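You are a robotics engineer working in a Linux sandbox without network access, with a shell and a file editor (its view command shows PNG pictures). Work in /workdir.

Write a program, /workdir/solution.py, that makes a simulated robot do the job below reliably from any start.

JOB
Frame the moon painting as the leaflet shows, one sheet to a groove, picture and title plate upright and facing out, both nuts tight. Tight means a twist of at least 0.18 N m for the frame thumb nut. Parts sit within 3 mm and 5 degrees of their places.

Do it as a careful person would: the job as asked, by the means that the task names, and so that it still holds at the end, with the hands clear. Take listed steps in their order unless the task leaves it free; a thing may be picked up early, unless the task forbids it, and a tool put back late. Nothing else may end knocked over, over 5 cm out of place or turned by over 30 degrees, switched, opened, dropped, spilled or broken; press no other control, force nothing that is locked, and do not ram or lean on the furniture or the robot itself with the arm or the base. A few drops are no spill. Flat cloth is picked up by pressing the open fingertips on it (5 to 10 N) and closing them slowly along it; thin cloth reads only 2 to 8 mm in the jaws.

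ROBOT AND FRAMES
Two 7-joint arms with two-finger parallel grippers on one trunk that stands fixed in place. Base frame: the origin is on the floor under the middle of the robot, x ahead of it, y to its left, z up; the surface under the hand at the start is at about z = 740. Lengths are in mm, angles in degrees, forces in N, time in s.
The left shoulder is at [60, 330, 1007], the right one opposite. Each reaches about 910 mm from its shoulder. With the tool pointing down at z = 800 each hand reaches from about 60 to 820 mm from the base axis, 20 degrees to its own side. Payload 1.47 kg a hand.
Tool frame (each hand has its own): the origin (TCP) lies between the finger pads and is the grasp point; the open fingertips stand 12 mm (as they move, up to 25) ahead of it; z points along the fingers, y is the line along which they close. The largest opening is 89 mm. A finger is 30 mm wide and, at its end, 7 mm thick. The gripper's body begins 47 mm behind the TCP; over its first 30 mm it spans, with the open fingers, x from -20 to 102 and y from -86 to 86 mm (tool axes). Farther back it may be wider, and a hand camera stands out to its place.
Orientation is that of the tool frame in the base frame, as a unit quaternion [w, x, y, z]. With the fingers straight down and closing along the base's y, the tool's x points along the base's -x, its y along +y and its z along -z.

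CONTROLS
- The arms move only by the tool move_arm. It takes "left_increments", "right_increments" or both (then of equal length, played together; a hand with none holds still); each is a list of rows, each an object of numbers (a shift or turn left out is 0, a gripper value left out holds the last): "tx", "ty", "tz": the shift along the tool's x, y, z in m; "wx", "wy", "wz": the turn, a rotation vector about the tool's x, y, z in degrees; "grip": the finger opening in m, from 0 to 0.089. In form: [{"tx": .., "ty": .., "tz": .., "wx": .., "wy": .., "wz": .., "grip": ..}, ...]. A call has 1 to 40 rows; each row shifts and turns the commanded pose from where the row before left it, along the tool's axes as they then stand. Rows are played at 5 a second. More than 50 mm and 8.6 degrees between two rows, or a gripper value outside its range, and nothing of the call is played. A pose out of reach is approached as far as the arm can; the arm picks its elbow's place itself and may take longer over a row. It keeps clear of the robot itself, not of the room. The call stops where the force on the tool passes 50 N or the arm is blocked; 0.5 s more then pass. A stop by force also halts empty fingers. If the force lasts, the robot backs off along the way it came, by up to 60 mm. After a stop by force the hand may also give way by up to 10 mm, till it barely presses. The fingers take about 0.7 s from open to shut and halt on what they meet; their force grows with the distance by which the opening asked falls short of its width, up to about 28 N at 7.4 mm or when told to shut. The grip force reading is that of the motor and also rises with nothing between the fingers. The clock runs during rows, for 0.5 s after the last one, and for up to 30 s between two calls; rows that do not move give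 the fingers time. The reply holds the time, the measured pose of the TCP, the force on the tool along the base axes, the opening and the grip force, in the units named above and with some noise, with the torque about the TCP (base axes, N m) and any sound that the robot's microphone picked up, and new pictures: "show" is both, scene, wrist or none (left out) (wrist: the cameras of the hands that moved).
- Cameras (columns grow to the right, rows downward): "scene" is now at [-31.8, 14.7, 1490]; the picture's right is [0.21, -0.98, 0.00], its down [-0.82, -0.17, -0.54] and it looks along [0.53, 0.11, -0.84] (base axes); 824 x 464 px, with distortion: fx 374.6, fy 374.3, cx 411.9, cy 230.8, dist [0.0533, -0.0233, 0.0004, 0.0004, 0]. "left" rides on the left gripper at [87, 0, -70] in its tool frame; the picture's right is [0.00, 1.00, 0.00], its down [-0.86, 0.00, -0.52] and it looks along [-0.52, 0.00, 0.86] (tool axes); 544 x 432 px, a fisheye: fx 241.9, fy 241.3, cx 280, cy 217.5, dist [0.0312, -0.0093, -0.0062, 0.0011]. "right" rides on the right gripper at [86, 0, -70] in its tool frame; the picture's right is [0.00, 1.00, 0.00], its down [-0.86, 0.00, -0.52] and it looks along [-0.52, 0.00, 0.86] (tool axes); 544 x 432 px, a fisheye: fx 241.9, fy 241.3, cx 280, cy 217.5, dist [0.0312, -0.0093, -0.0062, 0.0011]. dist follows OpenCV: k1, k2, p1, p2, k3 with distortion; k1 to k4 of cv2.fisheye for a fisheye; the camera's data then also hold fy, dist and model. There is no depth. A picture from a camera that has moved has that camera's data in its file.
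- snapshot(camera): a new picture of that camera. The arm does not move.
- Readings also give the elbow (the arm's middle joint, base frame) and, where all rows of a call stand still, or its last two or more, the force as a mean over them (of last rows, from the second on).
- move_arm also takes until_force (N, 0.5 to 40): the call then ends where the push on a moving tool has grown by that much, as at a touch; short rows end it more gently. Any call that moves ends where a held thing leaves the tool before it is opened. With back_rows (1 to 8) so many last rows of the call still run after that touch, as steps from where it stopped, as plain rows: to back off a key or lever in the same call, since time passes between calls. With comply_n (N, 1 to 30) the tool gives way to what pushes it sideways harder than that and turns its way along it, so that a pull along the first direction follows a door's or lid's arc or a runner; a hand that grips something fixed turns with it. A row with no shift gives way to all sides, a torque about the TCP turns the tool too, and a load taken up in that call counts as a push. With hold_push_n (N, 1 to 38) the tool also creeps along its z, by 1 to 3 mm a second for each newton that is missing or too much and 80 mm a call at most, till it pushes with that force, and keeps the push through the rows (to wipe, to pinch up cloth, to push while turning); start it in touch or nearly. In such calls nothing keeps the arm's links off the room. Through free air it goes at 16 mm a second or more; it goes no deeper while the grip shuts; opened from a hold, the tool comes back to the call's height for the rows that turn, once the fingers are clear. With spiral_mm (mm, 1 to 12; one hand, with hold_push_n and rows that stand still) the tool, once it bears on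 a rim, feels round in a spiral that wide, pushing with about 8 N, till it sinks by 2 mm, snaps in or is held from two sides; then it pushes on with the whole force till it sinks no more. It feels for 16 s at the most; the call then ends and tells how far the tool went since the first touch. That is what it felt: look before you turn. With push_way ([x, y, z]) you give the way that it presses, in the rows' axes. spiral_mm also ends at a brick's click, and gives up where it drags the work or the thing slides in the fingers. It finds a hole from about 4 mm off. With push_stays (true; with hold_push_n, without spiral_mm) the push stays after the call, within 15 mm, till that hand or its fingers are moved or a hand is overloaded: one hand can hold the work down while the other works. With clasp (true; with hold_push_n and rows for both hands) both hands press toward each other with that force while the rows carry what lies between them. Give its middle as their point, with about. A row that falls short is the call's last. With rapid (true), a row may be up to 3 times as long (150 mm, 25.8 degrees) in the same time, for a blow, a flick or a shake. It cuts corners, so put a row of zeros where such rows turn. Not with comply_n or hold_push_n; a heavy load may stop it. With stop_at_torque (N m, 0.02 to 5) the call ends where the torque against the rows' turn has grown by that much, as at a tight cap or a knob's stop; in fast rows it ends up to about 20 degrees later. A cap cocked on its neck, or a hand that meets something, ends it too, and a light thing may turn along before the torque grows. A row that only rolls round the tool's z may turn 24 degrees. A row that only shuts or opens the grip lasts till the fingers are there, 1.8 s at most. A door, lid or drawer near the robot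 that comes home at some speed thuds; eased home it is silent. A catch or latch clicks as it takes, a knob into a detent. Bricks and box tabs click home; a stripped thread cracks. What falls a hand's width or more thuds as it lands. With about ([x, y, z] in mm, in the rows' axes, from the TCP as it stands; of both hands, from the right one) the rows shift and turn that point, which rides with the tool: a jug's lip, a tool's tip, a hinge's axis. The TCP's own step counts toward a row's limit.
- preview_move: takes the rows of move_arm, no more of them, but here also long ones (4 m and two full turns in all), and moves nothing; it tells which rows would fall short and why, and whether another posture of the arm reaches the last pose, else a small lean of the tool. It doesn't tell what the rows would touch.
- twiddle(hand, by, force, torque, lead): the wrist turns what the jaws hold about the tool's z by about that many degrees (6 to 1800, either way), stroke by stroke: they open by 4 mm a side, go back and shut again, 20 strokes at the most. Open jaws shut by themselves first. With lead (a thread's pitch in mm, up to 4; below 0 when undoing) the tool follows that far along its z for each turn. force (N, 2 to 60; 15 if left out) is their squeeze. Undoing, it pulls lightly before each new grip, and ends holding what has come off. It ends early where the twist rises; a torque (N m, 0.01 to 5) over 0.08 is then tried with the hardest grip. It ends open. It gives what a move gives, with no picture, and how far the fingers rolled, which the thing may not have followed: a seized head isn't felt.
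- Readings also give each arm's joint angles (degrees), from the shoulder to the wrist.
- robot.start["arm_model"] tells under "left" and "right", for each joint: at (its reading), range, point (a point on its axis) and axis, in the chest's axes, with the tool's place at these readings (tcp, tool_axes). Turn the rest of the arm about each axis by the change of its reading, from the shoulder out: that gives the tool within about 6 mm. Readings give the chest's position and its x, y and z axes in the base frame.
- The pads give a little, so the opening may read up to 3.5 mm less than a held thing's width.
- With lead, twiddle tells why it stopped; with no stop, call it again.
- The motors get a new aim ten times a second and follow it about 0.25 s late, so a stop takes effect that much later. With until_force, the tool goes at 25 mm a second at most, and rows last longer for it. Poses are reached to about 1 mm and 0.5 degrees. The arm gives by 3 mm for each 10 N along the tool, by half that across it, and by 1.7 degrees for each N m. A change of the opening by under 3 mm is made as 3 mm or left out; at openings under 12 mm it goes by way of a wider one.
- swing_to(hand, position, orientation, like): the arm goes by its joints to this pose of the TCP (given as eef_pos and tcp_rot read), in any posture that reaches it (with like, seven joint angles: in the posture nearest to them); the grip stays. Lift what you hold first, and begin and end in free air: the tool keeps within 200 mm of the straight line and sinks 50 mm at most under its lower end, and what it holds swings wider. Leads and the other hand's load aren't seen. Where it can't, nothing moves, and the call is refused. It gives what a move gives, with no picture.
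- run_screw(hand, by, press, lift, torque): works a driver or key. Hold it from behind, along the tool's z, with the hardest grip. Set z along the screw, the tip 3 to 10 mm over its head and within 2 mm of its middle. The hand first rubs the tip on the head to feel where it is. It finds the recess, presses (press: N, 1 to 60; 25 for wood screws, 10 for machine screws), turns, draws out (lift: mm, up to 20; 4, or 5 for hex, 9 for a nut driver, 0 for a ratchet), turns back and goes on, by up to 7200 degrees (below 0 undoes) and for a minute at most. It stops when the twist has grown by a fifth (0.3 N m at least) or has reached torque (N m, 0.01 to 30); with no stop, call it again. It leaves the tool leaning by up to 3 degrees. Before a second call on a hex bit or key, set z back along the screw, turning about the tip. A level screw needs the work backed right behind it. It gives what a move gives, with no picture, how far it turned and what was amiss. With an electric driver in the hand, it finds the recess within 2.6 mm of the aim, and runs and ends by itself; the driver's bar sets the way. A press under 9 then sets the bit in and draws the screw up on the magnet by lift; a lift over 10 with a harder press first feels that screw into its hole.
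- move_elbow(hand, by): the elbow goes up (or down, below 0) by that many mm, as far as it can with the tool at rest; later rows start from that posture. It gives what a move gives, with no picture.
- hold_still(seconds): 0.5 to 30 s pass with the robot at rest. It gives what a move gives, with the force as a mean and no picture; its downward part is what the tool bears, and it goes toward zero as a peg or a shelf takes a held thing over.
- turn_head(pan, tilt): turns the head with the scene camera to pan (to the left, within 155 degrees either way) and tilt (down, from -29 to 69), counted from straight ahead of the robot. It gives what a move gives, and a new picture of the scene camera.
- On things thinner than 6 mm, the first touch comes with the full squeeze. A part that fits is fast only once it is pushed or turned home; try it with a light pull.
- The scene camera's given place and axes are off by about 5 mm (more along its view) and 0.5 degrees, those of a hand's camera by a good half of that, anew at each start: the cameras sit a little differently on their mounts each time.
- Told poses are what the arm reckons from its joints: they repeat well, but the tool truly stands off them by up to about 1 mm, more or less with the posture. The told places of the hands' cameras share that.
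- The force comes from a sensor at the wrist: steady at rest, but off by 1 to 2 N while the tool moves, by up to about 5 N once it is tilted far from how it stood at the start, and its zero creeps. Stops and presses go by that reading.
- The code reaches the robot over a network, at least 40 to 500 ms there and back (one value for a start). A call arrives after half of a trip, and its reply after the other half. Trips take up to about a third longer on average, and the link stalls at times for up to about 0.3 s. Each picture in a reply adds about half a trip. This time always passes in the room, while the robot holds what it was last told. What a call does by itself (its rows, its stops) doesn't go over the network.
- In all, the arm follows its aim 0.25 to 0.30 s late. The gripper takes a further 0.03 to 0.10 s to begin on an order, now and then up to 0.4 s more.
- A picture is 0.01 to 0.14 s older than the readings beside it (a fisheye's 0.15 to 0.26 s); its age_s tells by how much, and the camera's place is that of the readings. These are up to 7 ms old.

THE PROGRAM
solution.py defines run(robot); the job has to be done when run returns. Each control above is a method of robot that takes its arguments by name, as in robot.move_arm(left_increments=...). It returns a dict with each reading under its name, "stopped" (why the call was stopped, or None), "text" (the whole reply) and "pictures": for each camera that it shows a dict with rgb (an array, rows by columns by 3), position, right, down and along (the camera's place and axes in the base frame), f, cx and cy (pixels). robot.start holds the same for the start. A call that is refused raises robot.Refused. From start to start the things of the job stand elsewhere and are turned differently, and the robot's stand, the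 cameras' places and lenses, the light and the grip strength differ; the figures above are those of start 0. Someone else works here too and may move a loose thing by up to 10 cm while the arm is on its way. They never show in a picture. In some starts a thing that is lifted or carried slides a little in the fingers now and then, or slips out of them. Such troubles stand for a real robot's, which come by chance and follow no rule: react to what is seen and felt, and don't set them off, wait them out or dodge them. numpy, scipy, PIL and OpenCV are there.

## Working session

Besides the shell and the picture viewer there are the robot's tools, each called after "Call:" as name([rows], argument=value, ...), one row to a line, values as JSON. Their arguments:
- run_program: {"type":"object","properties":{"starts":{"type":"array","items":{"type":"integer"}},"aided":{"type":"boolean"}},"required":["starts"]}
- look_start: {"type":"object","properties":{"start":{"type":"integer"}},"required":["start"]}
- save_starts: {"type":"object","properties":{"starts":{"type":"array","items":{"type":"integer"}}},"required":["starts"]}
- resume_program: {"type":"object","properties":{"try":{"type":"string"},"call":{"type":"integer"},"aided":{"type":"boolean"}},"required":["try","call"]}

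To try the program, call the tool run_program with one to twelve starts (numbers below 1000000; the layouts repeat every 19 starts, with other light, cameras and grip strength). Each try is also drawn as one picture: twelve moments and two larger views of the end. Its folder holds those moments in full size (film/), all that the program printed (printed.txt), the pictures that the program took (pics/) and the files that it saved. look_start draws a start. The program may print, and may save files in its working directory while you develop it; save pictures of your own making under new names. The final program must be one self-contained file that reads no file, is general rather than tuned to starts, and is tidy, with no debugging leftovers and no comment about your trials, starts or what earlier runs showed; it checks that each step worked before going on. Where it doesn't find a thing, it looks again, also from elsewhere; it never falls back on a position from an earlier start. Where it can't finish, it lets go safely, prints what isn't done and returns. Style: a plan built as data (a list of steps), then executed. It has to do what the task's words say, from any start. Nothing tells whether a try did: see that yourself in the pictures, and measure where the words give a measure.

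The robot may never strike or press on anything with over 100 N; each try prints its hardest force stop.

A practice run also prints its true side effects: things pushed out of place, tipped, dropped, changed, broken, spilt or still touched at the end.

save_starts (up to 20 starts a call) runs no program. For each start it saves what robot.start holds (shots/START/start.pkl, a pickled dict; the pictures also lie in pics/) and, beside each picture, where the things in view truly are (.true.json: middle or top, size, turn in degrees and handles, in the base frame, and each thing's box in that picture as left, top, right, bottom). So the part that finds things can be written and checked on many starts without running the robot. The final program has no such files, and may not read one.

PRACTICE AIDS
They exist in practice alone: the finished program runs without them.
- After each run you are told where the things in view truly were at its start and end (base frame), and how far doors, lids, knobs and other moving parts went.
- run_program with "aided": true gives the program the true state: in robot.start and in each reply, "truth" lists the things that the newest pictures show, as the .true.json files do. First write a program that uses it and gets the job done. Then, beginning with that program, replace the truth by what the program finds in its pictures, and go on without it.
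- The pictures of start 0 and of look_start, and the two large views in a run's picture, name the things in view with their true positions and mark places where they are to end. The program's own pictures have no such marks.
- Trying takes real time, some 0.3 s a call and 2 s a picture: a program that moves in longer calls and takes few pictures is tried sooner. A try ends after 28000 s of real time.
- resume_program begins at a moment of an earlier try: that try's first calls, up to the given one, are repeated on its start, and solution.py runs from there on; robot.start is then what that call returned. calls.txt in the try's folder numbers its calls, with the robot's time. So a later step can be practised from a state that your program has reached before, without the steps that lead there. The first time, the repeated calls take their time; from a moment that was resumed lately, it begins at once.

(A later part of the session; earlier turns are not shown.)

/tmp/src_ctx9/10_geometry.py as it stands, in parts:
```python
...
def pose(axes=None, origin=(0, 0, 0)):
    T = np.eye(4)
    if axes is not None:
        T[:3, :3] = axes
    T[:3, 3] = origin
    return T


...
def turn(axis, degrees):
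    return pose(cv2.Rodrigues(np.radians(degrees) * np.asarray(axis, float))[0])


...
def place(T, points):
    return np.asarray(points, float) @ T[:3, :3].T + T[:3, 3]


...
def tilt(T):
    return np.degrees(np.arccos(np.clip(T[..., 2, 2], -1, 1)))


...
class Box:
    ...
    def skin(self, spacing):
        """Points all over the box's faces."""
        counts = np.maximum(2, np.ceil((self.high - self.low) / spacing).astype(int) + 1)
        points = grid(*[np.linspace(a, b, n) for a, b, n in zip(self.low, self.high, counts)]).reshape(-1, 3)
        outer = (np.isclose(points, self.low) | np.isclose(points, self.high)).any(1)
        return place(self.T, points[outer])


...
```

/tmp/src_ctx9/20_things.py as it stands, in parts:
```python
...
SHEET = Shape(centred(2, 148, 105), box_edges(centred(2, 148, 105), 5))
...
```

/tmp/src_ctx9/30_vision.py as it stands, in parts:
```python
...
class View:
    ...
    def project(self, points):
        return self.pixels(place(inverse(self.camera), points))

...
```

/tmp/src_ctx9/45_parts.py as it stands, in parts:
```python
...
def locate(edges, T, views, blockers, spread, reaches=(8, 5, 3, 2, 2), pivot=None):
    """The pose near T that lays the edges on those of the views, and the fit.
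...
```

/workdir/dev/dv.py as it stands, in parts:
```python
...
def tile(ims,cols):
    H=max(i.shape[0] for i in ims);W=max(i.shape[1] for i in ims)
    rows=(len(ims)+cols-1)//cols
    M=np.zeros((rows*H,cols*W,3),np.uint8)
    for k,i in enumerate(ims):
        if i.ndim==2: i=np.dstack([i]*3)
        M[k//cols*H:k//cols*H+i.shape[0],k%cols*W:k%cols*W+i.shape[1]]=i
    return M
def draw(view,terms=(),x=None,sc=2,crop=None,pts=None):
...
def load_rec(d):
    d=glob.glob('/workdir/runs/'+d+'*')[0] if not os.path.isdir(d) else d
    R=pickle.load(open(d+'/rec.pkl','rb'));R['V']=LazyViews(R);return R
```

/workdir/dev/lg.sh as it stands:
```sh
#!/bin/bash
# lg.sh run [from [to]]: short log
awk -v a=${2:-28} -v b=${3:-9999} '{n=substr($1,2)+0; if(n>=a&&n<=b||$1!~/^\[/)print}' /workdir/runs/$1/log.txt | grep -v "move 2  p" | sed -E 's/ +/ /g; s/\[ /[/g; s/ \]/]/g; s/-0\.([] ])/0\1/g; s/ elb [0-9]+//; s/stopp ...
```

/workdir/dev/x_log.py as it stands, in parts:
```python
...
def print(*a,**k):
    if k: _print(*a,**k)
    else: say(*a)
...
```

Call:
run_program(starts=[55,56,57,58,59,60,61,62,63,64,65,66], aided=true)

```text
start 55: the program ran to its end; ended at 1136 s after 408 calls; force stops 0; side effects: none; picture: runs/036_start55/film.png
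truly, at the start (base frame, mm): frame foot middle [470.0, 149.0, 829.0], turned -90.0 degrees; grooved frame side middle [580.0, 404.0, 808.0], turned -59.0 degrees; grooved frame side middle [581.0, 161.0, 808.0], turned -143.0 degrees; backing board middle [495.0, 439.0, 808.0], turned -90.0 degrees; moon painting middle [400.0, -142.0, 808.0], turned -90.0 degrees; window mount middle [395.0, 438.0, 808.0], turned -90.0 degrees; acrylic pane middle [505.0, -141.0, 808.0], turned -90.0 degrees; frame top rail middle [352.0, 134.0, 759.0], turned 104.0 degrees; title plate middle [327.0, -42.0, 767.0], turned -90.0 degrees; frame thumb nut middle [371.0, 324.0, 759.0], turned 23.0 degrees; frame thumb nut middle [382.0, -26.0, 759.0], turned 144.0 degrees; picture frame board middle [440.0, 149.0, 757.0], turned -90.0 degrees; picture frame leaflet middle [778.0, 148.0, 873.0], turned -79.0 degrees
truly, at the end (base frame, mm): frame foot middle [467.0, 149.0, 829.0], turned -90.0 degrees; grooved frame side middle [475.0, 230.0, 824.0], turned -90.0 degrees; grooved frame side middle [475.0, 67.0, 824.0], turned 90.0 degrees; moon painting middle [478.0, 149.0, 826.0], turned -90.0 degrees; window mount middle [471.0, 149.0, 826.0], turned -90.0 degrees; acrylic pane middle [465.0, 149.0, 826.0], turned -90.0 degrees; frame top rail middle [475.0, 148.0, 887.0], turned 90.0 degrees; title plate middle [435.0, 148.0, 779.0], turned -90.0 degrees; frame thumb nut middle [475.0, 232.0, 901.0], turned -101.0 degrees; frame thumb nut middle [475.0, 65.0, 901.0], turned -63.0 degrees
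right nut: the nut is not where it was; looking again.

start 56: the program ran to its end; ended at 1040 s after 371 calls; force stops 0; side effects: none; picture: runs/036_start56/film.png
truly, at the start (base frame, mm): frame foot middle [513.0, 141.0, 829.0], turned -90.0 degrees; grooved frame side middle [332.0, 396.0, 808.0], turned 31.0 degrees; grooved frame side middle [620.0, 94.0, 808.0], turned 133.0 degrees; backing board middle [539.0, 431.0, 808.0], turned -90.0 degrees; moon painting middle [441.0, -149.0, 808.0], turned -90.0 degrees; window mount middle [440.0, 431.0, 808.0], turned -90.0 degrees; acrylic pane middle [546.0, -149.0, 808.0], turned -90.0 degrees; frame top rail middle [374.0, 110.0, 759.0], turned 85.0 degrees; title plate middle [369.0, -49.0, 767.0], turned -90.0 degrees; frame thumb nut middle [391.0, 313.0, 759.0], turned 27.0 degrees; frame thumb nut middle [616.0, -14.0, 759.0], turned 121.0 degrees; picture frame board middle [483.0, 141.0, 757.0], turned -90.0 degrees; picture frame leaflet middle [808.0, 111.0, 873.0], turned -87.0 degrees
truly, at the end (base frame, mm): frame foot middle [518.0, 144.0, 829.0], turned -91.0 degrees; grooved frame side middle [527.0, 225.0, 824.0], turned -91.0 degrees; grooved frame side middle [525.0, 62.0, 824.0], turned 89.0 degrees; moon painting middle [529.0, 142.0, 826.0], turned -91.0 degrees; window mount middle [523.0, 143.0, 826.0], turned -91.0 degrees; acrylic pane middle [516.0, 144.0, 826.0], turned -91.0 degrees; frame top rail middle [526.0, 144.0, 887.0], turned 89.0 degrees; title plate middle [486.0, 145.0, 779.0], turned -91.0 degrees; frame thumb nut middle [527.0, 227.0, 901.0], turned 2.0 degrees; frame thumb nut middle [524.0, 60.0, 901.0], turned 106.0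 degrees
right nut: it slipped out of the right hand; looking again.

start 57: the program ran to its end; ended at 1570 s after 435 calls; force stops 0; side effects: none; picture: runs/036_start57/film.png
truly, at the start (base frame, mm): frame foot middle [422.0, 89.0, 829.0], turned -89.0 degrees; grooved frame side middle [595.0, 52.0, 791.0], turned 90.0 degrees; grooved frame side middle [597.0, -87.0, 789.0], turned 1.0 degrees; backing board middle [445.0, 379.0, 808.0], turned -89.0 degrees; moon painting middle [353.0, -202.0, 808.0], turned -89.0 degrees; window mount middle [345.0, 378.0, 808.0], turned -89.0 degrees; acrylic pane middle [458.0, -201.0, 808.0], turned -89.0 degrees; frame top rail middle [283.0, 79.0, 759.0], turned 92.0 degrees; title plate middle [279.0, -103.0, 767.0], turned -89.0 degrees; frame thumb nut middle [318.0, 220.0, 759.0], turned 105.0 degrees; frame thumb nut middle [487.0, -101.0, 759.0], turned 19.0 degrees; picture frame board middle [392.0, 88.0, 757.0], turned -89.0 degrees; picture frame leaflet middle [710.0, 122.0, 873.0], turned -93.0 degrees
truly, at the end (base frame, mm): frame foot middle [423.0, 92.0, 829.0], turned -90.0 degrees; grooved frame side middle [431.0, 173.0, 824.0], turned -90.0 degrees; grooved frame side middle [430.0, 10.0, 824.0], turned 90.0 degrees; moon painting middle [434.0, 92.0, 826.0], turned -90.0 degrees; window mount middle [427.0, 92.0, 826.0], turned -90.0 degrees; acrylic pane middle [421.0, 92.0, 826.0], turned -90.0 degrees; frame top rail middle [430.0, 91.0, 887.0], turned 90.0 degrees; title plate middle [390.0, 92.0, 779.0], turned -90.0 degrees; frame thumb nut middle [431.0, 175.0, 901.0], turned 66.0 degrees; frame thumb nut middle [430.0, 8.0, 901.0], turned -5.0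 degrees

start 58: the program ran to its end; ended at 1504 s after 603 calls; force stops 1, the hardest at 50 N; side effects: none; picture: runs/036_start58/film.png
truly, at the start (base frame, mm): frame foot middle [570.0, 110.0, 829.0], turned -92.0 degrees; grooved frame side middle [397.0, 174.0, 808.0], turned 112.0 degrees; grooved frame side middle [400.0, 85.0, 808.0], turned 5.0 degrees; backing board middle [605.0, 399.0, 808.0], turned -92.0 degrees; moon painting middle [489.0, -178.0, 808.0], turned -92.0 degrees; window mount middle [505.0, 402.0, 808.0], turned -92.0 degrees; acrylic pane middle [595.0, -180.0, 808.0], turned -92.0 degrees; frame top rail middle [455.0, 113.0, 759.0], turned -92.0 degrees; title plate middle [420.0, -76.0, 767.0], turned -92.0 degrees; frame thumb nut middle [570.0, 280.0, 759.0], turned 95.0 degrees; frame thumb nut middle [478.0, -33.0, 759.0], turned -145.0 degrees; picture frame board middle [540.0, 111.0, 757.0], turned -92.0 degrees
truly, at the end (base frame, mm): frame foot middle [573.0, 108.0, 829.0], turned -92.0 degrees; grooved frame side middle [585.0, 189.0, 824.0], turned -93.0 degrees; grooved frame side middle [578.0, 27.0, 824.0], turned 88.0 degrees; moon painting middle [585.0, 107.0, 826.0], turned -92.0 degrees; window mount middle [579.0, 107.0, 826.0], turned 88.0 degrees; acrylic pane middle [572.0, 108.0, 826.0], turned -92.0 degrees; frame top rail middle [581.0, 108.0, 887.0], turned -92.0 degrees; title plate middle [541.0, 109.0, 779.0], turned -92.0 degrees; frame thumb nut middle [585.0, 191.0, 901.0], turned 76.0 degrees; frame thumb nut middle [578.0, 24.0, 901.0], turned -150.0 degrees
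mount: it slipped out of the left hand; looking again.
mount: the left hand did not get to its pose stopped in row 9 (left hand): the force on the tool passed its limit at 50 N (the readings are from after the stop); the commanded pose is now the measured one; looking again.
mount: it slipped out of the left hand; looking again.
top rail: it slipped out of the left hand; looking again.

start 59: the program ran to its end; ended at 3493 s after 1512 calls; force stops 0; side effects: none; picture: runs/036_start59/film.png
truly, at the start (base frame, mm): frame foot middle [464.0, 81.0, 829.0], turned -91.0 degrees; grooved frame side middle [653.0, -74.0, 788.0], turned 175.0 degrees; grooved frame side middle [437.0, -93.0, 808.0], turned 142.0 degrees; backing board middle [495.0, 371.0, 808.0], turned -91.0 degrees; moon painting middle [387.0, -208.0, 808.0], turned -91.0 degrees; window mount middle [395.0, 372.0, 808.0], turned -91.0 degrees; acrylic pane middle [492.0, -209.0, 808.0], turned -91.0 degrees; frame top rail middle [349.0, 83.0, 759.0], turned -91.0 degrees; title plate middle [316.0, -107.0, 767.0], turned -91.0 degrees; frame thumb nut middle [449.0, 223.0, 759.0], turned -109.0 degrees; frame thumb nut middle [574.0, 10.0, 759.0], turned 177.0 degrees; picture frame board middle [434.0, 82.0, 757.0], turned -91.0 degrees; picture frame leaflet middle [782.0, 74.0, 873.0], turned -99.0 degrees
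truly, at the end (base frame, mm): frame foot middle [463.0, 81.0, 829.0], turned -91.0 degrees; grooved frame side middle [470.0, -1.0, 824.0], turned 89.0 degrees; grooved frame side middle [473.0, 162.0, 824.0], turned -91.0 degrees; backing board middle [481.0, 80.0, 826.0], turned -91.0 degrees; moon painting middle [475.0, 81.0, 826.0], turned -91.0 degrees; window mount middle [468.0, 81.0, 826.0], turned -91.0 degrees; acrylic pane middle [494.0, -210.0, 808.0], turned -91.0 degrees; frame top rail middle [349.0, 83.0, 759.0], turned -91.0 degrees; title plate middle [316.0, -107.0, 767.0], turned -91.0 degrees; frame thumb nut middle [449.0, 223.0, 759.0], turned -109.0 degrees; frame thumb nut middle [574.0, 10.0, 759.0], turned 177.0 degrees
left side: it slipped out of the left hand; looking again.
left side: it slipped out of the left hand; looking again.
pane: it slipped out of the right hand; looking again.
pane: no pane is to be seen; looking again.
pane: no pane is to be seen; looking again.
pane: no pane is to be seen; looking again.
pane: no pane is to be seen; looking again.
pane: no pane is to be seen; looking again.
pane: no pane is to be seen; looking again.
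pane: no pane is to be seen; looking again.
pane: no pane is to be seen; looking again.
pane: no pane is to be seen; looking again.
Stopped: the step "pane" keeps failing. Not done: pane, top rail, left nut, left nut tight, right nut, right nut tight, title plate.

start 60: the program ran to its end; ended at 1241 s after 502 calls; force stops 0; side effects: none; picture: runs/036_start60/film.png
truly, at the start (base frame, mm): frame foot middle [471.0, 204.0, 829.0], turned -90.0 degrees; grooved frame side middle [579.0, 298.0, 808.0], turned -168.0 degrees; grooved frame side middle [441.0, 25.0, 808.0], turned 64.0 degrees; backing board middle [501.0, 494.0, 808.0], turned -90.0 degrees; moon painting middle [396.0, -85.0, 808.0], turned -90.0 degrees; window mount middle [401.0, 495.0, 808.0], turned -90.0 degrees; acrylic pane middle [501.0, -86.0, 808.0], turned -90.0 degrees; frame top rail middle [356.0, 205.0, 759.0], turned -90.0 degrees; title plate middle [325.0, 15.0, 767.0], turned -90.0 degrees; frame thumb nut middle [384.0, 350.0, 759.0], turned -100.0 degrees; frame thumb nut middle [290.0, 97.0, 759.0], turned -7.0 degrees; picture frame board middle [441.0, 204.0, 757.0], turned -90.0 degrees
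truly, at the end (base frame, mm): frame foot middle [472.0, 203.0, 829.0], turned -91.0 degrees; grooved frame side middle [480.0, 285.0, 824.0], turned -91.0 degrees; grooved frame side middle [479.0, 122.0, 824.0], turned 89.0 degrees; moon painting middle [482.0, 203.0, 826.0], turned -91.0 degrees; window mount middle [476.0, 203.0, 826.0], turned -91.0 degrees; acrylic pane middle [469.0, 202.0, 826.0], turned -91.0 degrees; frame top rail middle [480.0, 203.0, 887.0], turned 90.0 degrees; title plate middle [440.0, 204.0, 779.0], turned -91.0 degrees; frame thumb nut middle [481.0, 287.0, 901.0], turned -118.0 degrees; frame thumb nut middle [479.0, 120.0, 901.0], turned -24.0 degrees
right side: it slipped out of the left hand; looking again.
right side: the side is not where it was; looking again.

start 61: the program ran to its end; ended at 1498 s after 428 calls; force stops 0; side effects: none; picture: runs/036_start61/film.png
truly, at the start (base frame, mm): frame foot middle [465.0, 110.0, 829.0], turned -90.0 degrees; grooved frame side middle [563.0, 323.0, 808.0], turned 174.0 degrees; grooved frame side middle [499.0, -65.0, 808.0], turned 6.0 degrees; backing board middle [492.0, 400.0, 808.0], turned -90.0 degrees; moon painting middle [392.0, -180.0, 808.0], turned -90.0 degrees; window mount middle [392.0, 400.0, 808.0], turned -90.0 degrees; acrylic pane middle [497.0, -180.0, 808.0], turned -90.0 degrees; frame top rail middle [370.0, 76.0, 759.0], turned -94.0 degrees; title plate middle [320.0, -80.0, 767.0], turned -90.0 degrees; frame thumb nut middle [414.0, 284.0, 759.0], turned -105.0 degrees; frame thumb nut middle [263.0, -30.0, 749.0], turned -72.0 degrees; picture frame board middle [435.0, 110.0, 757.0], turned -90.0 degrees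; picture frame leaflet middle [795.0, 113.0, 873.0], turned -106.0 degrees
truly, at the end (base frame, mm): frame foot middle [463.0, 110.0, 829.0], turned -93.0 degrees; grooved frame side middle [475.0, 192.0, 824.0], turned -93.0 degrees; grooved frame side middle [467.0, 29.0, 824.0], turned 87.0 degrees; moon painting middle [475.0, 110.0, 826.0], turned -93.0 degrees; window mount middle [468.0, 110.0, 826.0], turned -93.0 degrees; acrylic pane middle [461.0, 111.0, 826.0], turned -93.0 degrees; frame top rail middle [471.0, 110.0, 887.0], turned -93.0 degrees; title plate middle [431.0, 111.0, 779.0], turned -93.0 degrees; frame thumb nut middle [476.0, 193.0, 901.0], turned -180.0 degrees; frame thumb nut middle [467.0, 27.0, 901.0], turned -122.0 degrees
right nut: the nut is not where it was; looking again.

start 62: the program ran to its end; ended at 1643 s after 675 calls; force stops 0; side effects: none; picture: runs/036_start62/film.png
truly, at the start (base frame, mm): frame foot middle [456.0, 88.0, 829.0], turned -90.0 degrees; grooved frame side middle [299.0, 312.0, 808.0], turned 98.0 degrees; grooved frame side middle [576.0, 124.0, 808.0], turned 85.0 degrees; backing board middle [485.0, 378.0, 808.0], turned -90.0 degrees; moon painting middle [380.0, -201.0, 808.0], turned -90.0 degrees; window mount middle [385.0, 379.0, 808.0], turned -90.0 degrees; acrylic pane middle [486.0, -202.0, 808.0], turned -90.0 degrees; frame top rail middle [341.0, 89.0, 759.0], turned -90.0 degrees; title plate middle [309.0, -101.0, 767.0], turned -90.0 degrees; frame thumb nut middle [364.0, 235.0, 759.0], turned -34.0 degrees; frame thumb nut middle [258.0, 76.0, 753.0], turned -34.0 degrees; picture frame board middle [426.0, 88.0, 757.0], turned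 -90.0 degrees; picture frame leaflet middle [740.0, 118.0, 873.0], turned -91.0 degrees
truly, at the end (base frame, mm): frame foot middle [454.0, 89.0, 829.0], turned -92.0 degrees; grooved frame side middle [465.0, 170.0, 824.0], turned -92.0 degrees; grooved frame side middle [459.0, 7.0, 824.0], turned 88.0 degrees; moon painting middle [465.0, 88.0, 826.0], turned -92.0 degrees; window mount middle [459.0, 89.0, 826.0], turned -92.0 degrees; acrylic pane middle [452.0, 90.0, 826.0], turned -92.0 degrees; frame top rail middle [463.0, 88.0, 887.0], turned -92.0 degrees; title plate middle [422.0, 89.0, 779.0], turned -92.0 degrees; frame thumb nut middle [465.0, 172.0, 901.0], turned -98.0 degrees; frame thumb nut middle [459.0, 5.0, 901.0], turned 179.0 degrees
mount: the mount does not go in; looking again.
mount: the mount does not go in; looking again.

start 63: the program ran to its end; ended at 2151 s after 630 calls; force stops 0; side effects: none; picture: runs/036_start63/film.png
truly, at the start (base frame, mm): frame foot middle [516.0, 165.0, 829.0], turned -89.0 degrees; grooved frame side middle [624.0, 196.0, 808.0], turned 159.0 degrees; grooved frame side middle [553.0, 13.0, 808.0], turned -2.0 degrees; backing board middle [537.0, 455.0, 808.0], turned -89.0 degrees; moon painting middle [448.0, -126.0, 808.0], turned -89.0 degrees; window mount middle [437.0, 454.0, 808.0], turned -89.0 degrees; acrylic pane middle [553.0, -124.0, 808.0], turned -89.0 degrees; frame top rail middle [401.0, 163.0, 759.0], turned -89.0 degrees; title plate middle [374.0, -28.0, 767.0], turned -89.0 degrees; frame thumb nut middle [434.0, 326.0, 759.0], turned -133.0 degrees; frame thumb nut middle [656.0, 113.0, 751.0], turned 86.0 degrees; picture frame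 board middle [486.0, 164.0, 757.0], turned -89.0 degrees; picture frame leaflet middle [824.0, 39.0, 873.0], turned -79.0 degrees
truly, at the end (base frame, mm): frame foot middle [518.0, 166.0, 829.0], turned -92.0 degrees; grooved frame side middle [529.0, 248.0, 824.0], turned -91.0 degrees; grooved frame side middle [524.0, 84.0, 824.0], turned 88.0 degrees; moon painting middle [530.0, 167.0, 826.0], turned -92.0 degrees; window mount middle [524.0, 167.0, 826.0], turned 88.0 degrees; acrylic pane middle [517.0, 166.0, 826.0], turned -92.0 degrees; frame top rail middle [526.0, 166.0, 887.0], turned -92.0 degrees; title plate middle [486.0, 167.0, 779.0], turned -92.0 degrees; frame thumb nut middle [529.0, 250.0, 901.0], turned 6.0 degrees; frame thumb nut middle [524.0, 83.0, 901.0], turned 32.0 degrees
mount: it slipped out of the left hand; looking again.
right nut: the nut is not where it was; looking again.

start 64: the program ran to its end; ended at 1265 s after 422 calls; force stops 0; side effects: none; picture: runs/036_start64/film.png
truly, at the start (base frame, mm): frame foot middle [515.0, 218.0, 829.0], turned -91.0 degrees; grooved frame side middle [689.0, 102.0, 785.0], turned 167.0 degrees; grooved frame side middle [342.0, 206.0, 808.0], turned -149.0 degrees; backing board middle [545.0, 508.0, 808.0], turned -91.0 degrees; moon painting middle [439.0, -71.0, 808.0], turned -91.0 degrees; window mount middle [446.0, 509.0, 808.0], turned -91.0 degrees; acrylic pane middle [544.0, -72.0, 808.0], turned -91.0 degrees; frame top rail middle [400.0, 219.0, 759.0], turned -91.0 degrees; title plate middle [368.0, 30.0, 767.0], turned -91.0 degrees; frame thumb nut middle [413.0, 371.0, 759.0], turned 83.0 degrees; frame thumb nut middle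 [507.0, 16.0, 759.0], turned 99.0 degrees; picture frame board middle [485.0, 218.0, 757.0], turned -91.0 degrees
truly, at the end (base frame, mm): frame foot middle [516.0, 218.0, 829.0], turned -90.0 degrees; grooved frame side middle [523.0, 136.0, 824.0], turned 90.0 degrees; grooved frame side middle [525.0, 299.0, 824.0], turned -90.0 degrees; moon painting middle [527.0, 217.0, 826.0], turned -91.0 degrees; window mount middle [520.0, 218.0, 826.0], turned -91.0 degrees; acrylic pane middle [514.0, 216.0, 826.0], turned -91.0 degrees; frame top rail middle [524.0, 218.0, 887.0], turned 90.0 degrees; title plate middle [484.0, 217.0, 779.0], turned -90.0 degrees; frame thumb nut middle [525.0, 301.0, 901.0], turned -135.0 degrees; frame thumb nut middle [523.0, 134.0, 901.0], turned 22.0 degrees
right nut: the nut is not where it was; looking again.

start 65: the program ran to its end; ended at 1370 s after 406 calls; force stops 0; side effects: none; picture: runs/036_start65/film.png
truly, at the start (base frame, mm): frame foot middle [412.0, 159.0, 829.0], turned -90.0 degrees; grooved frame side middle [240.0, 359.0, 808.0], turned -53.0 degrees; grooved frame side middle [598.0, 91.0, 762.0], turned -116.0 degrees; backing board middle [438.0, 449.0, 808.0], turned -90.0 degrees; moon painting middle [340.0, -131.0, 808.0], turned -90.0 degrees; window mount middle [338.0, 449.0, 808.0], turned -90.0 degrees; acrylic pane middle [445.0, -131.0, 808.0], turned -90.0 degrees; frame top rail middle [299.0, 167.0, 759.0], turned -109.0 degrees; title plate middle [267.0, -31.0, 767.0], turned -90.0 degrees; frame thumb nut middle [342.0, 315.0, 759.0], turned -112.0 degrees; frame thumb nut middle [528.0, 256.0, 759.0], turned 143.0 degrees; picture frame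 board middle [382.0, 159.0, 757.0], turned -90.0 degrees; picture frame leaflet middle [734.0, 172.0, 873.0], turned -80.0 degrees
truly, at the end (base frame, mm): frame foot middle [414.0, 160.0, 829.0], turned -89.0 degrees; grooved frame side middle [421.0, 242.0, 824.0], turned -89.0 degrees; grooved frame side middle [423.0, 79.0, 824.0], turned 91.0 degrees; moon painting middle [426.0, 160.0, 826.0], turned -89.0 degrees; window mount middle [419.0, 160.0, 826.0], turned -89.0 degrees; acrylic pane middle [412.0, 161.0, 826.0], turned -89.0 degrees; frame top rail middle [422.0, 161.0, 887.0], turned 91.0 degrees; title plate middle [383.0, 160.0, 779.0], turned -89.0 degrees; frame thumb nut middle [421.0, 244.0, 901.0], turned 51.0 degrees; frame thumb nut middle [423.0, 77.0, 901.0], turned 127.0 degrees

start 66: the program ran to its end; ended at 966 s after 309 calls; force stops 0; side effects: none; picture: runs/036_start66/film.png
truly, at the start (base frame, mm): frame foot middle [520.0, 135.0, 829.0], turned -93.0 degrees; grooved frame side middle [396.0, 353.0, 808.0], turned 33.0 degrees; grooved frame side middle [614.0, 14.0, 808.0], turned -39.0 degrees; backing board middle [560.0, 424.0, 808.0], turned -93.0 degrees; moon painting middle [434.0, -151.0, 808.0], turned -93.0 degrees; window mount middle [460.0, 428.0, 808.0], turned -93.0 degrees; acrylic pane middle [540.0, -156.0, 808.0], turned -93.0 degrees; frame top rail middle [405.0, 140.0, 759.0], turned -93.0 degrees; title plate middle [367.0, -48.0, 767.0], turned -93.0 degrees; frame thumb nut middle [471.0, 289.0, 759.0], turned 88.0 degrees; frame thumb nut middle [325.0, -22.0, 759.0], turned 128.0 degrees; picture frame board middle [490.0, 137.0, 757.0], turned -93.0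 degrees
truly, at the end (base frame, mm): frame foot middle [521.0, 139.0, 829.0], turned -93.0 degrees; grooved frame side middle [534.0, 220.0, 824.0], turned -93.0 degrees; grooved frame side middle [525.0, 57.0, 824.0], turned 87.0 degrees; moon painting middle [532.0, 139.0, 826.0], turned -93.0 degrees; window mount middle [526.0, 138.0, 826.0], turned -93.0 degrees; acrylic pane middle [520.0, 139.0, 826.0], turned -93.0 degrees; frame top rail middle [530.0, 138.0, 887.0], turned -93.0 degrees; title plate middle [490.0, 141.0, 779.0], turned -93.0 degrees; frame thumb nut middle [525.0, 55.0, 901.0], turned 127.0 degrees; frame thumb nut middle [534.0, 222.0, 901.0], turned 112.0 degrees
```

```bash
cd /workdir/dev; grep -n "SAY\|END" ../runs/036_start59/log.txt | cut -c1-150 | head; n=$(grep "SAY pane: it slipped" ../runs/036_start59/log.txt | head -1 | sed 's/\[\([0-9]*\)\].*/\1/'); W=200 ./lg.sh 036_start59 $((n-12)) $((n+90))
```

```text
26:[50] SAY left side: it slipped out of the left hand; looking again.
28:[51] SAY left side: it slipped out of the left hand; looking again.
134:[221] SAY pane: it slipped out of the right hand; looking again.
144:[302] SAY pane: no pane is to be seen; looking again.
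153:[381] SAY pane: no pane is to be seen; looking again.
162:[460] SAY pane: no pane is to be seen; looking again.
171:[539] SAY pane: no pane is to be seen; looking again.
180:[618] SAY pane: no pane is to be seen; looking again.
189:[697] SAY pane: no pane is to be seen; looking again.
198:[776] SAY pane: no pane is to be seen; looking again.
[211] foot/shows_seated FOOT v [60] sup 0.96 n 198 d [0.1 -0.2 -0.1] 0.0 err [-0.7 -0.7 -0.2] tilt 0.0/0
[211] shows_seated SHEET v [60] sup 0.96 n 52 d [0.3 0 0.] 0.3 err [-0.6 -0.8 -0.2] tilt 0.4/0
[212] TAKE pane right lean 0>0 slant 0 op 28 w 2 cost 0.0 at [62.9 -289.8 56.2] tilt 3 to [27.3 0 73.9] t0 cpu 69
[217] stand pane [61, 62] sup [0.28, 0.46, 0.72] d [0.4 -0.1 0.5] err [0.2 -1. 0.5] tilt 4.1/4
[219] t654 r move 7 until_=5 p [489.6 -210.1 873.5] F [0.7 0.5 0.3] T [-0.09, 0.12, 0.01] op 28.1 
[221] t657 r move 4 p [489.3 -210.1 903.4] F [0.8 0.6 -0.4] T [-0.1, 0.13, 0.0] op 0.0 row 4: the held thing left the tool 
[221] SAY pane: it slipped out of the right hand; looking again.
[250] foot/recover FOOT v [63, 64, 65] sup 0.91 n 1771 d [0.4 0.1 -0.1] 0.0 err [-0.2 -0.6 -0.2] tilt 0.0/0
[250] FLAT pane False v [71, 69, 70, 72, 68, 74] at [59.4 -289.9 86.7] normal 90 err [-4.7 0. 30.5] tilt 0/5
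[250] FOUND [('rail', [-85.0, 0.0, 7.0], 0, True), ('nut', [141.0, -70.0, 7.0], 0, True), ('nut', [13.0, 142.0, 7.0], 0, True)] missing []
[276] FLAT pane False v [71, 83, 69, 70, 82, 81, 72, 68, 84, 74, 66, 85] at [59.4 -289.9 86.7] normal 90 err [-4.7 0. 30.5] tilt 0/5
[276] FOUND [('rail', [-85.0, 1.0, 7.0], 0, True), ('nut', [141.0, -70.0, 7.0], 0, True), ('nut', [13.0, 143.0, 7.0], 0, True)] missing []
[302] FLAT pane False v [71, 83, 69, 70, 82, 81, 94, 95, 93, 72, 68, 84, 96, 74, 66, 97, 85, 73] at [59.4 -289.9 86.7] normal 90 err [-4.7 0. 30.5] tilt 0/5
[302] FOUND [('rail', [-85.0, 1.0, 7.0], 0, True), ('nut', [141.0, -70.0, 7.0], 0, True), ('nut', [13.0, 143.0, 7.0], 0, True)] missing []
[302] SAY pane: no pane is to be seen; looking again.
[304] t947 r swin 0 like=[90.0, -34.2, -63.2, 121.4, -30.9, 77.5, -97.48955292199915] p [279.9 -570.2 1096.6] F [0.9 0.6 0.3] T [-0.1, 0.16, 0.03] op 88.8 
```

```bash
cd /workdir/dev; n=$(grep "SAY mount: it slipped" ../runs/036_start58/log.txt | head -1 | sed 's/\[\([0-9]*\)\].*/\1/'); W=190 ./lg.sh 036_start58 $((n-10)) $((n+75)) | cut -c1-190
```

```text
[98] foot/shows_seated FOOT v [27] sup 0.88 n 185 d [0.3 -0.1 0.1] 0.0 err [0.1 -0.3 0.2] tilt 0.0/0
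[98] shows_seated SHEET v [27] sup 0.95 n 55 d [1.5 0 0.] 0.3 err [0.9 -0.6 0.2] tilt 0.3/0
[98] TAKE mount left lean 0>0 slant 0 op 28 w 2 cost 0.0 at [-42.5 290.7 56.4] tilt 2 to [35.7 0.2 74.1] t0 cpu 34
[103] stand mount [28, 29] sup [0.9, 0.4, 0.24] d [-1.8 -0.2 0.4] err [0.1 -0.3 0.9] tilt 5.2/5
[105] t296 l move 7 until_=5 p [508.9 401.2 874.3] F [0.1 -0.1 0.3] T [0.02, 0.02, -0.02] op 27.9 
[108] t301 l move 20 p [508.7 401.2 1026.3] F [-0.1 0. 0.5] T [0.0, 0.0, -0.01] op 0.0 row 7: the held thing left the tool 
[108] SAY mount: it slipped out of the left hand; looking again.
[134] foot/recover FOOT v [30, 31, 32] sup 0.88 n 1670 d [0.2 -0.4 -0.1] 0.0 err [0.3 -0.7 0] tilt 0.0/0
[134] FLAT mount True v [32, 30, 33, 31, 39, 35] at [-95.9 290.7 12.] normal 9 err [0.5 -0.8 2.1] tilt 81/99
[134] FOUND [('rail', [-85.0, 0.0, 7.0], 0, True), ('nut', [25.0, 171.0, 7.0], 0, True), ('nut', [-58.0, -147.0, 7.0], 0, True)] missing []
[147] FLAT mount True v [42, 43, 44, 45] at [-96.3 291.2 11.4] normal 9 err [0.2 -0.2 1.5] tilt 81/99
[147] NEAR mount True v [42, 43, 44, 45] at [-96.3 291.2 11.4] tilt 81 err [0.2 -0.2 1.5] /99
[147] TAKE mount left lean 31>0 slant 50 op 27 w 2 cost 6.5 at [-96.3 291.2 11.4] tilt 81 to [-40. 290.7 56.5] t0 cpu 49
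[150] sight SHEET v [46] sup 1.00 n 94 d [0.2 0.6 -0.7] 0.3 err [0.4 0.4 0.8] tilt 80.5/99
[152] t435 l move 7 until_=5 p [503. 402.9 788.] F [0. -0.1 0.4] T [0.01, -0.03, -0.03] op 27.5 
[154] t439 l move 13 p [512.1 400.8 851.8] F [4.9 -3.5 12.2] T [0.19, 0.22, 0.05] op 2.7 row 9: the force on the tool passed its limit at 50 N (the readings are from after the stop) 
[154] SAY mount: the left hand did not get to its pose row 9 (left hand): the force on the tool passed its limit at 50 N (the readings are from after the stop); the commanded pose is now the
[155] t441 l move 40 p [507.2 402.8 998.9] F [-0.3 0.1 0.6] T [-0.02, -0.07, -0.01] op 0.0 row 9: the held thing left the tool 
[155] SAY mount: it slipped out of the left hand; looking again.
[181] foot/recover FOOT v [47, 48, 49] sup 0.88 n 1671 d [-0.2 0 -0.2] 0.0 err [0.2 -0.8 -0.1] tilt 0.0/0
[181] FLAT mount True v [49, 47, 50, 48, 56, 52] at [-41.9 286.6 12.2] normal 7 err [0.4 -1.2 2.4] tilt 90/90
[181] FOUND [('rail', [-85.0, 0.0, 7.0], 0, True), ('nut', [24.0, 171.0, 7.0], 0, True), ('nut', [-58.0, -147.0, 7.0], 0, True)] missing []
```

```bash
cd /workdir/dev; cat > /tmp/v1.py <<'EOF'
from dv import *
R=load_rec('036_start59');B=R['board'];V=R['V']
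fl=[r for r in R['rec'] if r['who']=='flat' and r['name']=='pane'][0]
vs=[V[n] for n in fl['views']]
t=[t for t in vs[0].truth if t['name']=='acrylic pane'][0];print(t)
G=pose(None,t['centre'])@turn(Z,t['yaw']+90)@turn(Y,5)
ims=[]
for v in vs:
    u=v.project(G[:3,3]).astype(int);u0,v0=np.clip(u[0]-100,0,344),np.clip(u[1]-80,0,272)
    ims.append(draw(v,sc=2,crop=(u0,v0,u0+200,v0+160),pts=place(G,SHEET.skin(200))))
cv2.imwrite('/tmp/a.png',tile(ims,3))
bl=[]
for yy in (-5,0,5):
    T,f=locate(SHEET.edges,pose(None,t['centre'])@turn(Z,t['yaw']+90)@turn(Y,yy),vs,bl,(3,3,3,4,4,4),(4,3,2,2));print(yy,f.support,f.count,T[:3,3]-t['centre'],tilt(T))
R=load_rec('036_start58');V=R['V']
cv2.imwrite('/tmp/b.png',tile([V[n].rgb[:,:,::-1] for n in (42,43,44,45,46,47)],3))
EOF
PYTHONPATH=. python3 /tmp/v1.py; grep "stand pane" ../runs/036_start59/log.txt | head -3
```

```text
[27] stand pane [6, 7, 9] sup [0.31, 0.6, 0.6] d [ 2.9  0.1 -0.3] err [ 0.7 -0.9  0. ] tilt 3.3/3
[217] stand pane [61, 62] sup [0.28, 0.46, 0.72] d [ 0.4 -0.1  0.5] err [ 0.2 -1.   0.5] tilt 4.1/4Traceback (most recent call last):
  File "/tmp/v1.py", line 1, in <module>
    from dv import *
  File "/workdir/dev/dv.py", line 3, in <module>
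    exec(compile(src,'src','exec'))
    ~~~~^^^^^^^^^^^^^^^^^^^^^^^^^^^
  File "src", line 6, in <module>
    d=json.load(open(png.replace('.png','.json')));d['rgb']=cv2.imread(png)[:,:,::-1].copy();return d
    ^^^^^^
ModuleNotFoundError: No module named 'cv2'
```

View /tmp/a.png

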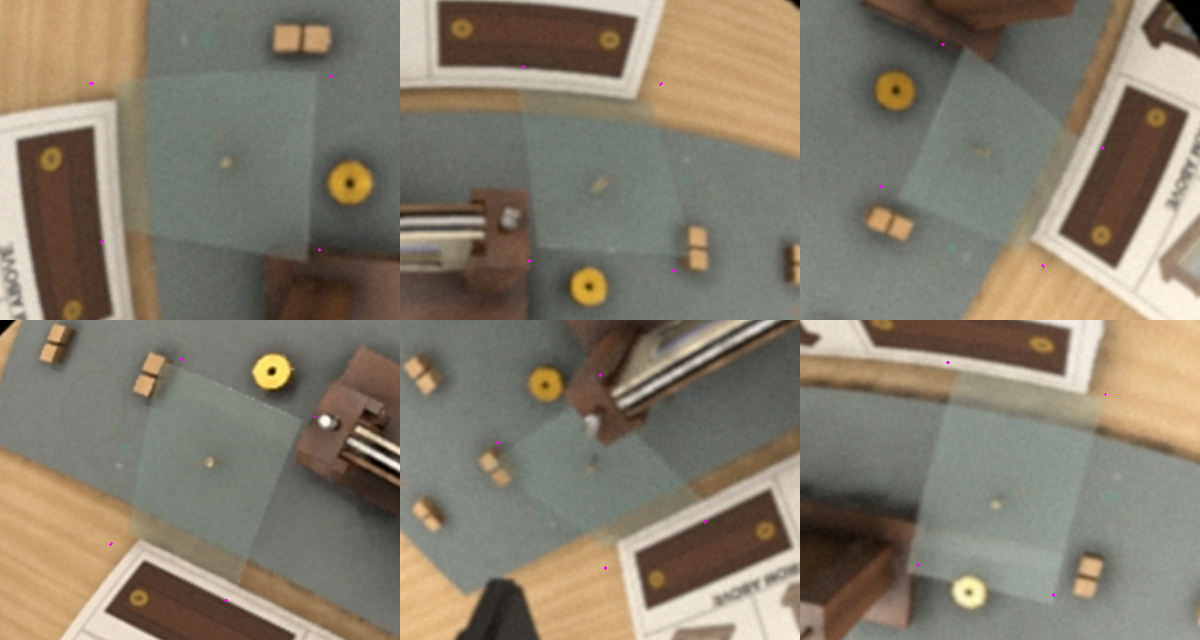

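View /tmp/b.png

```text
The path /tmp/b.png does not exist. Please provide a valid path.
```

```bash
cd /workdir/dev; cp /tmp/v1.py v1.py; python3 v1.py
```

```text
{'name': 'acrylic pane', 'centre': [494.0, -210.0, 808.0], 'size': [148.0, 2.0, 105.0], 'yaw': -91.0, 'tilt': 5, 'foot_top_z': [756.0, 861.0]}
-5 0.17843586206436157 517 [-0.31 -0.6  -0.41] 4.140761964610383
0 0.5373612642288208 518 [-0.6  -0.53 -1.38] 4.298555329648488
5 0.5843100547790527 515 [ 0.13 -0.87  1.3 ] 5.403759562357779
```

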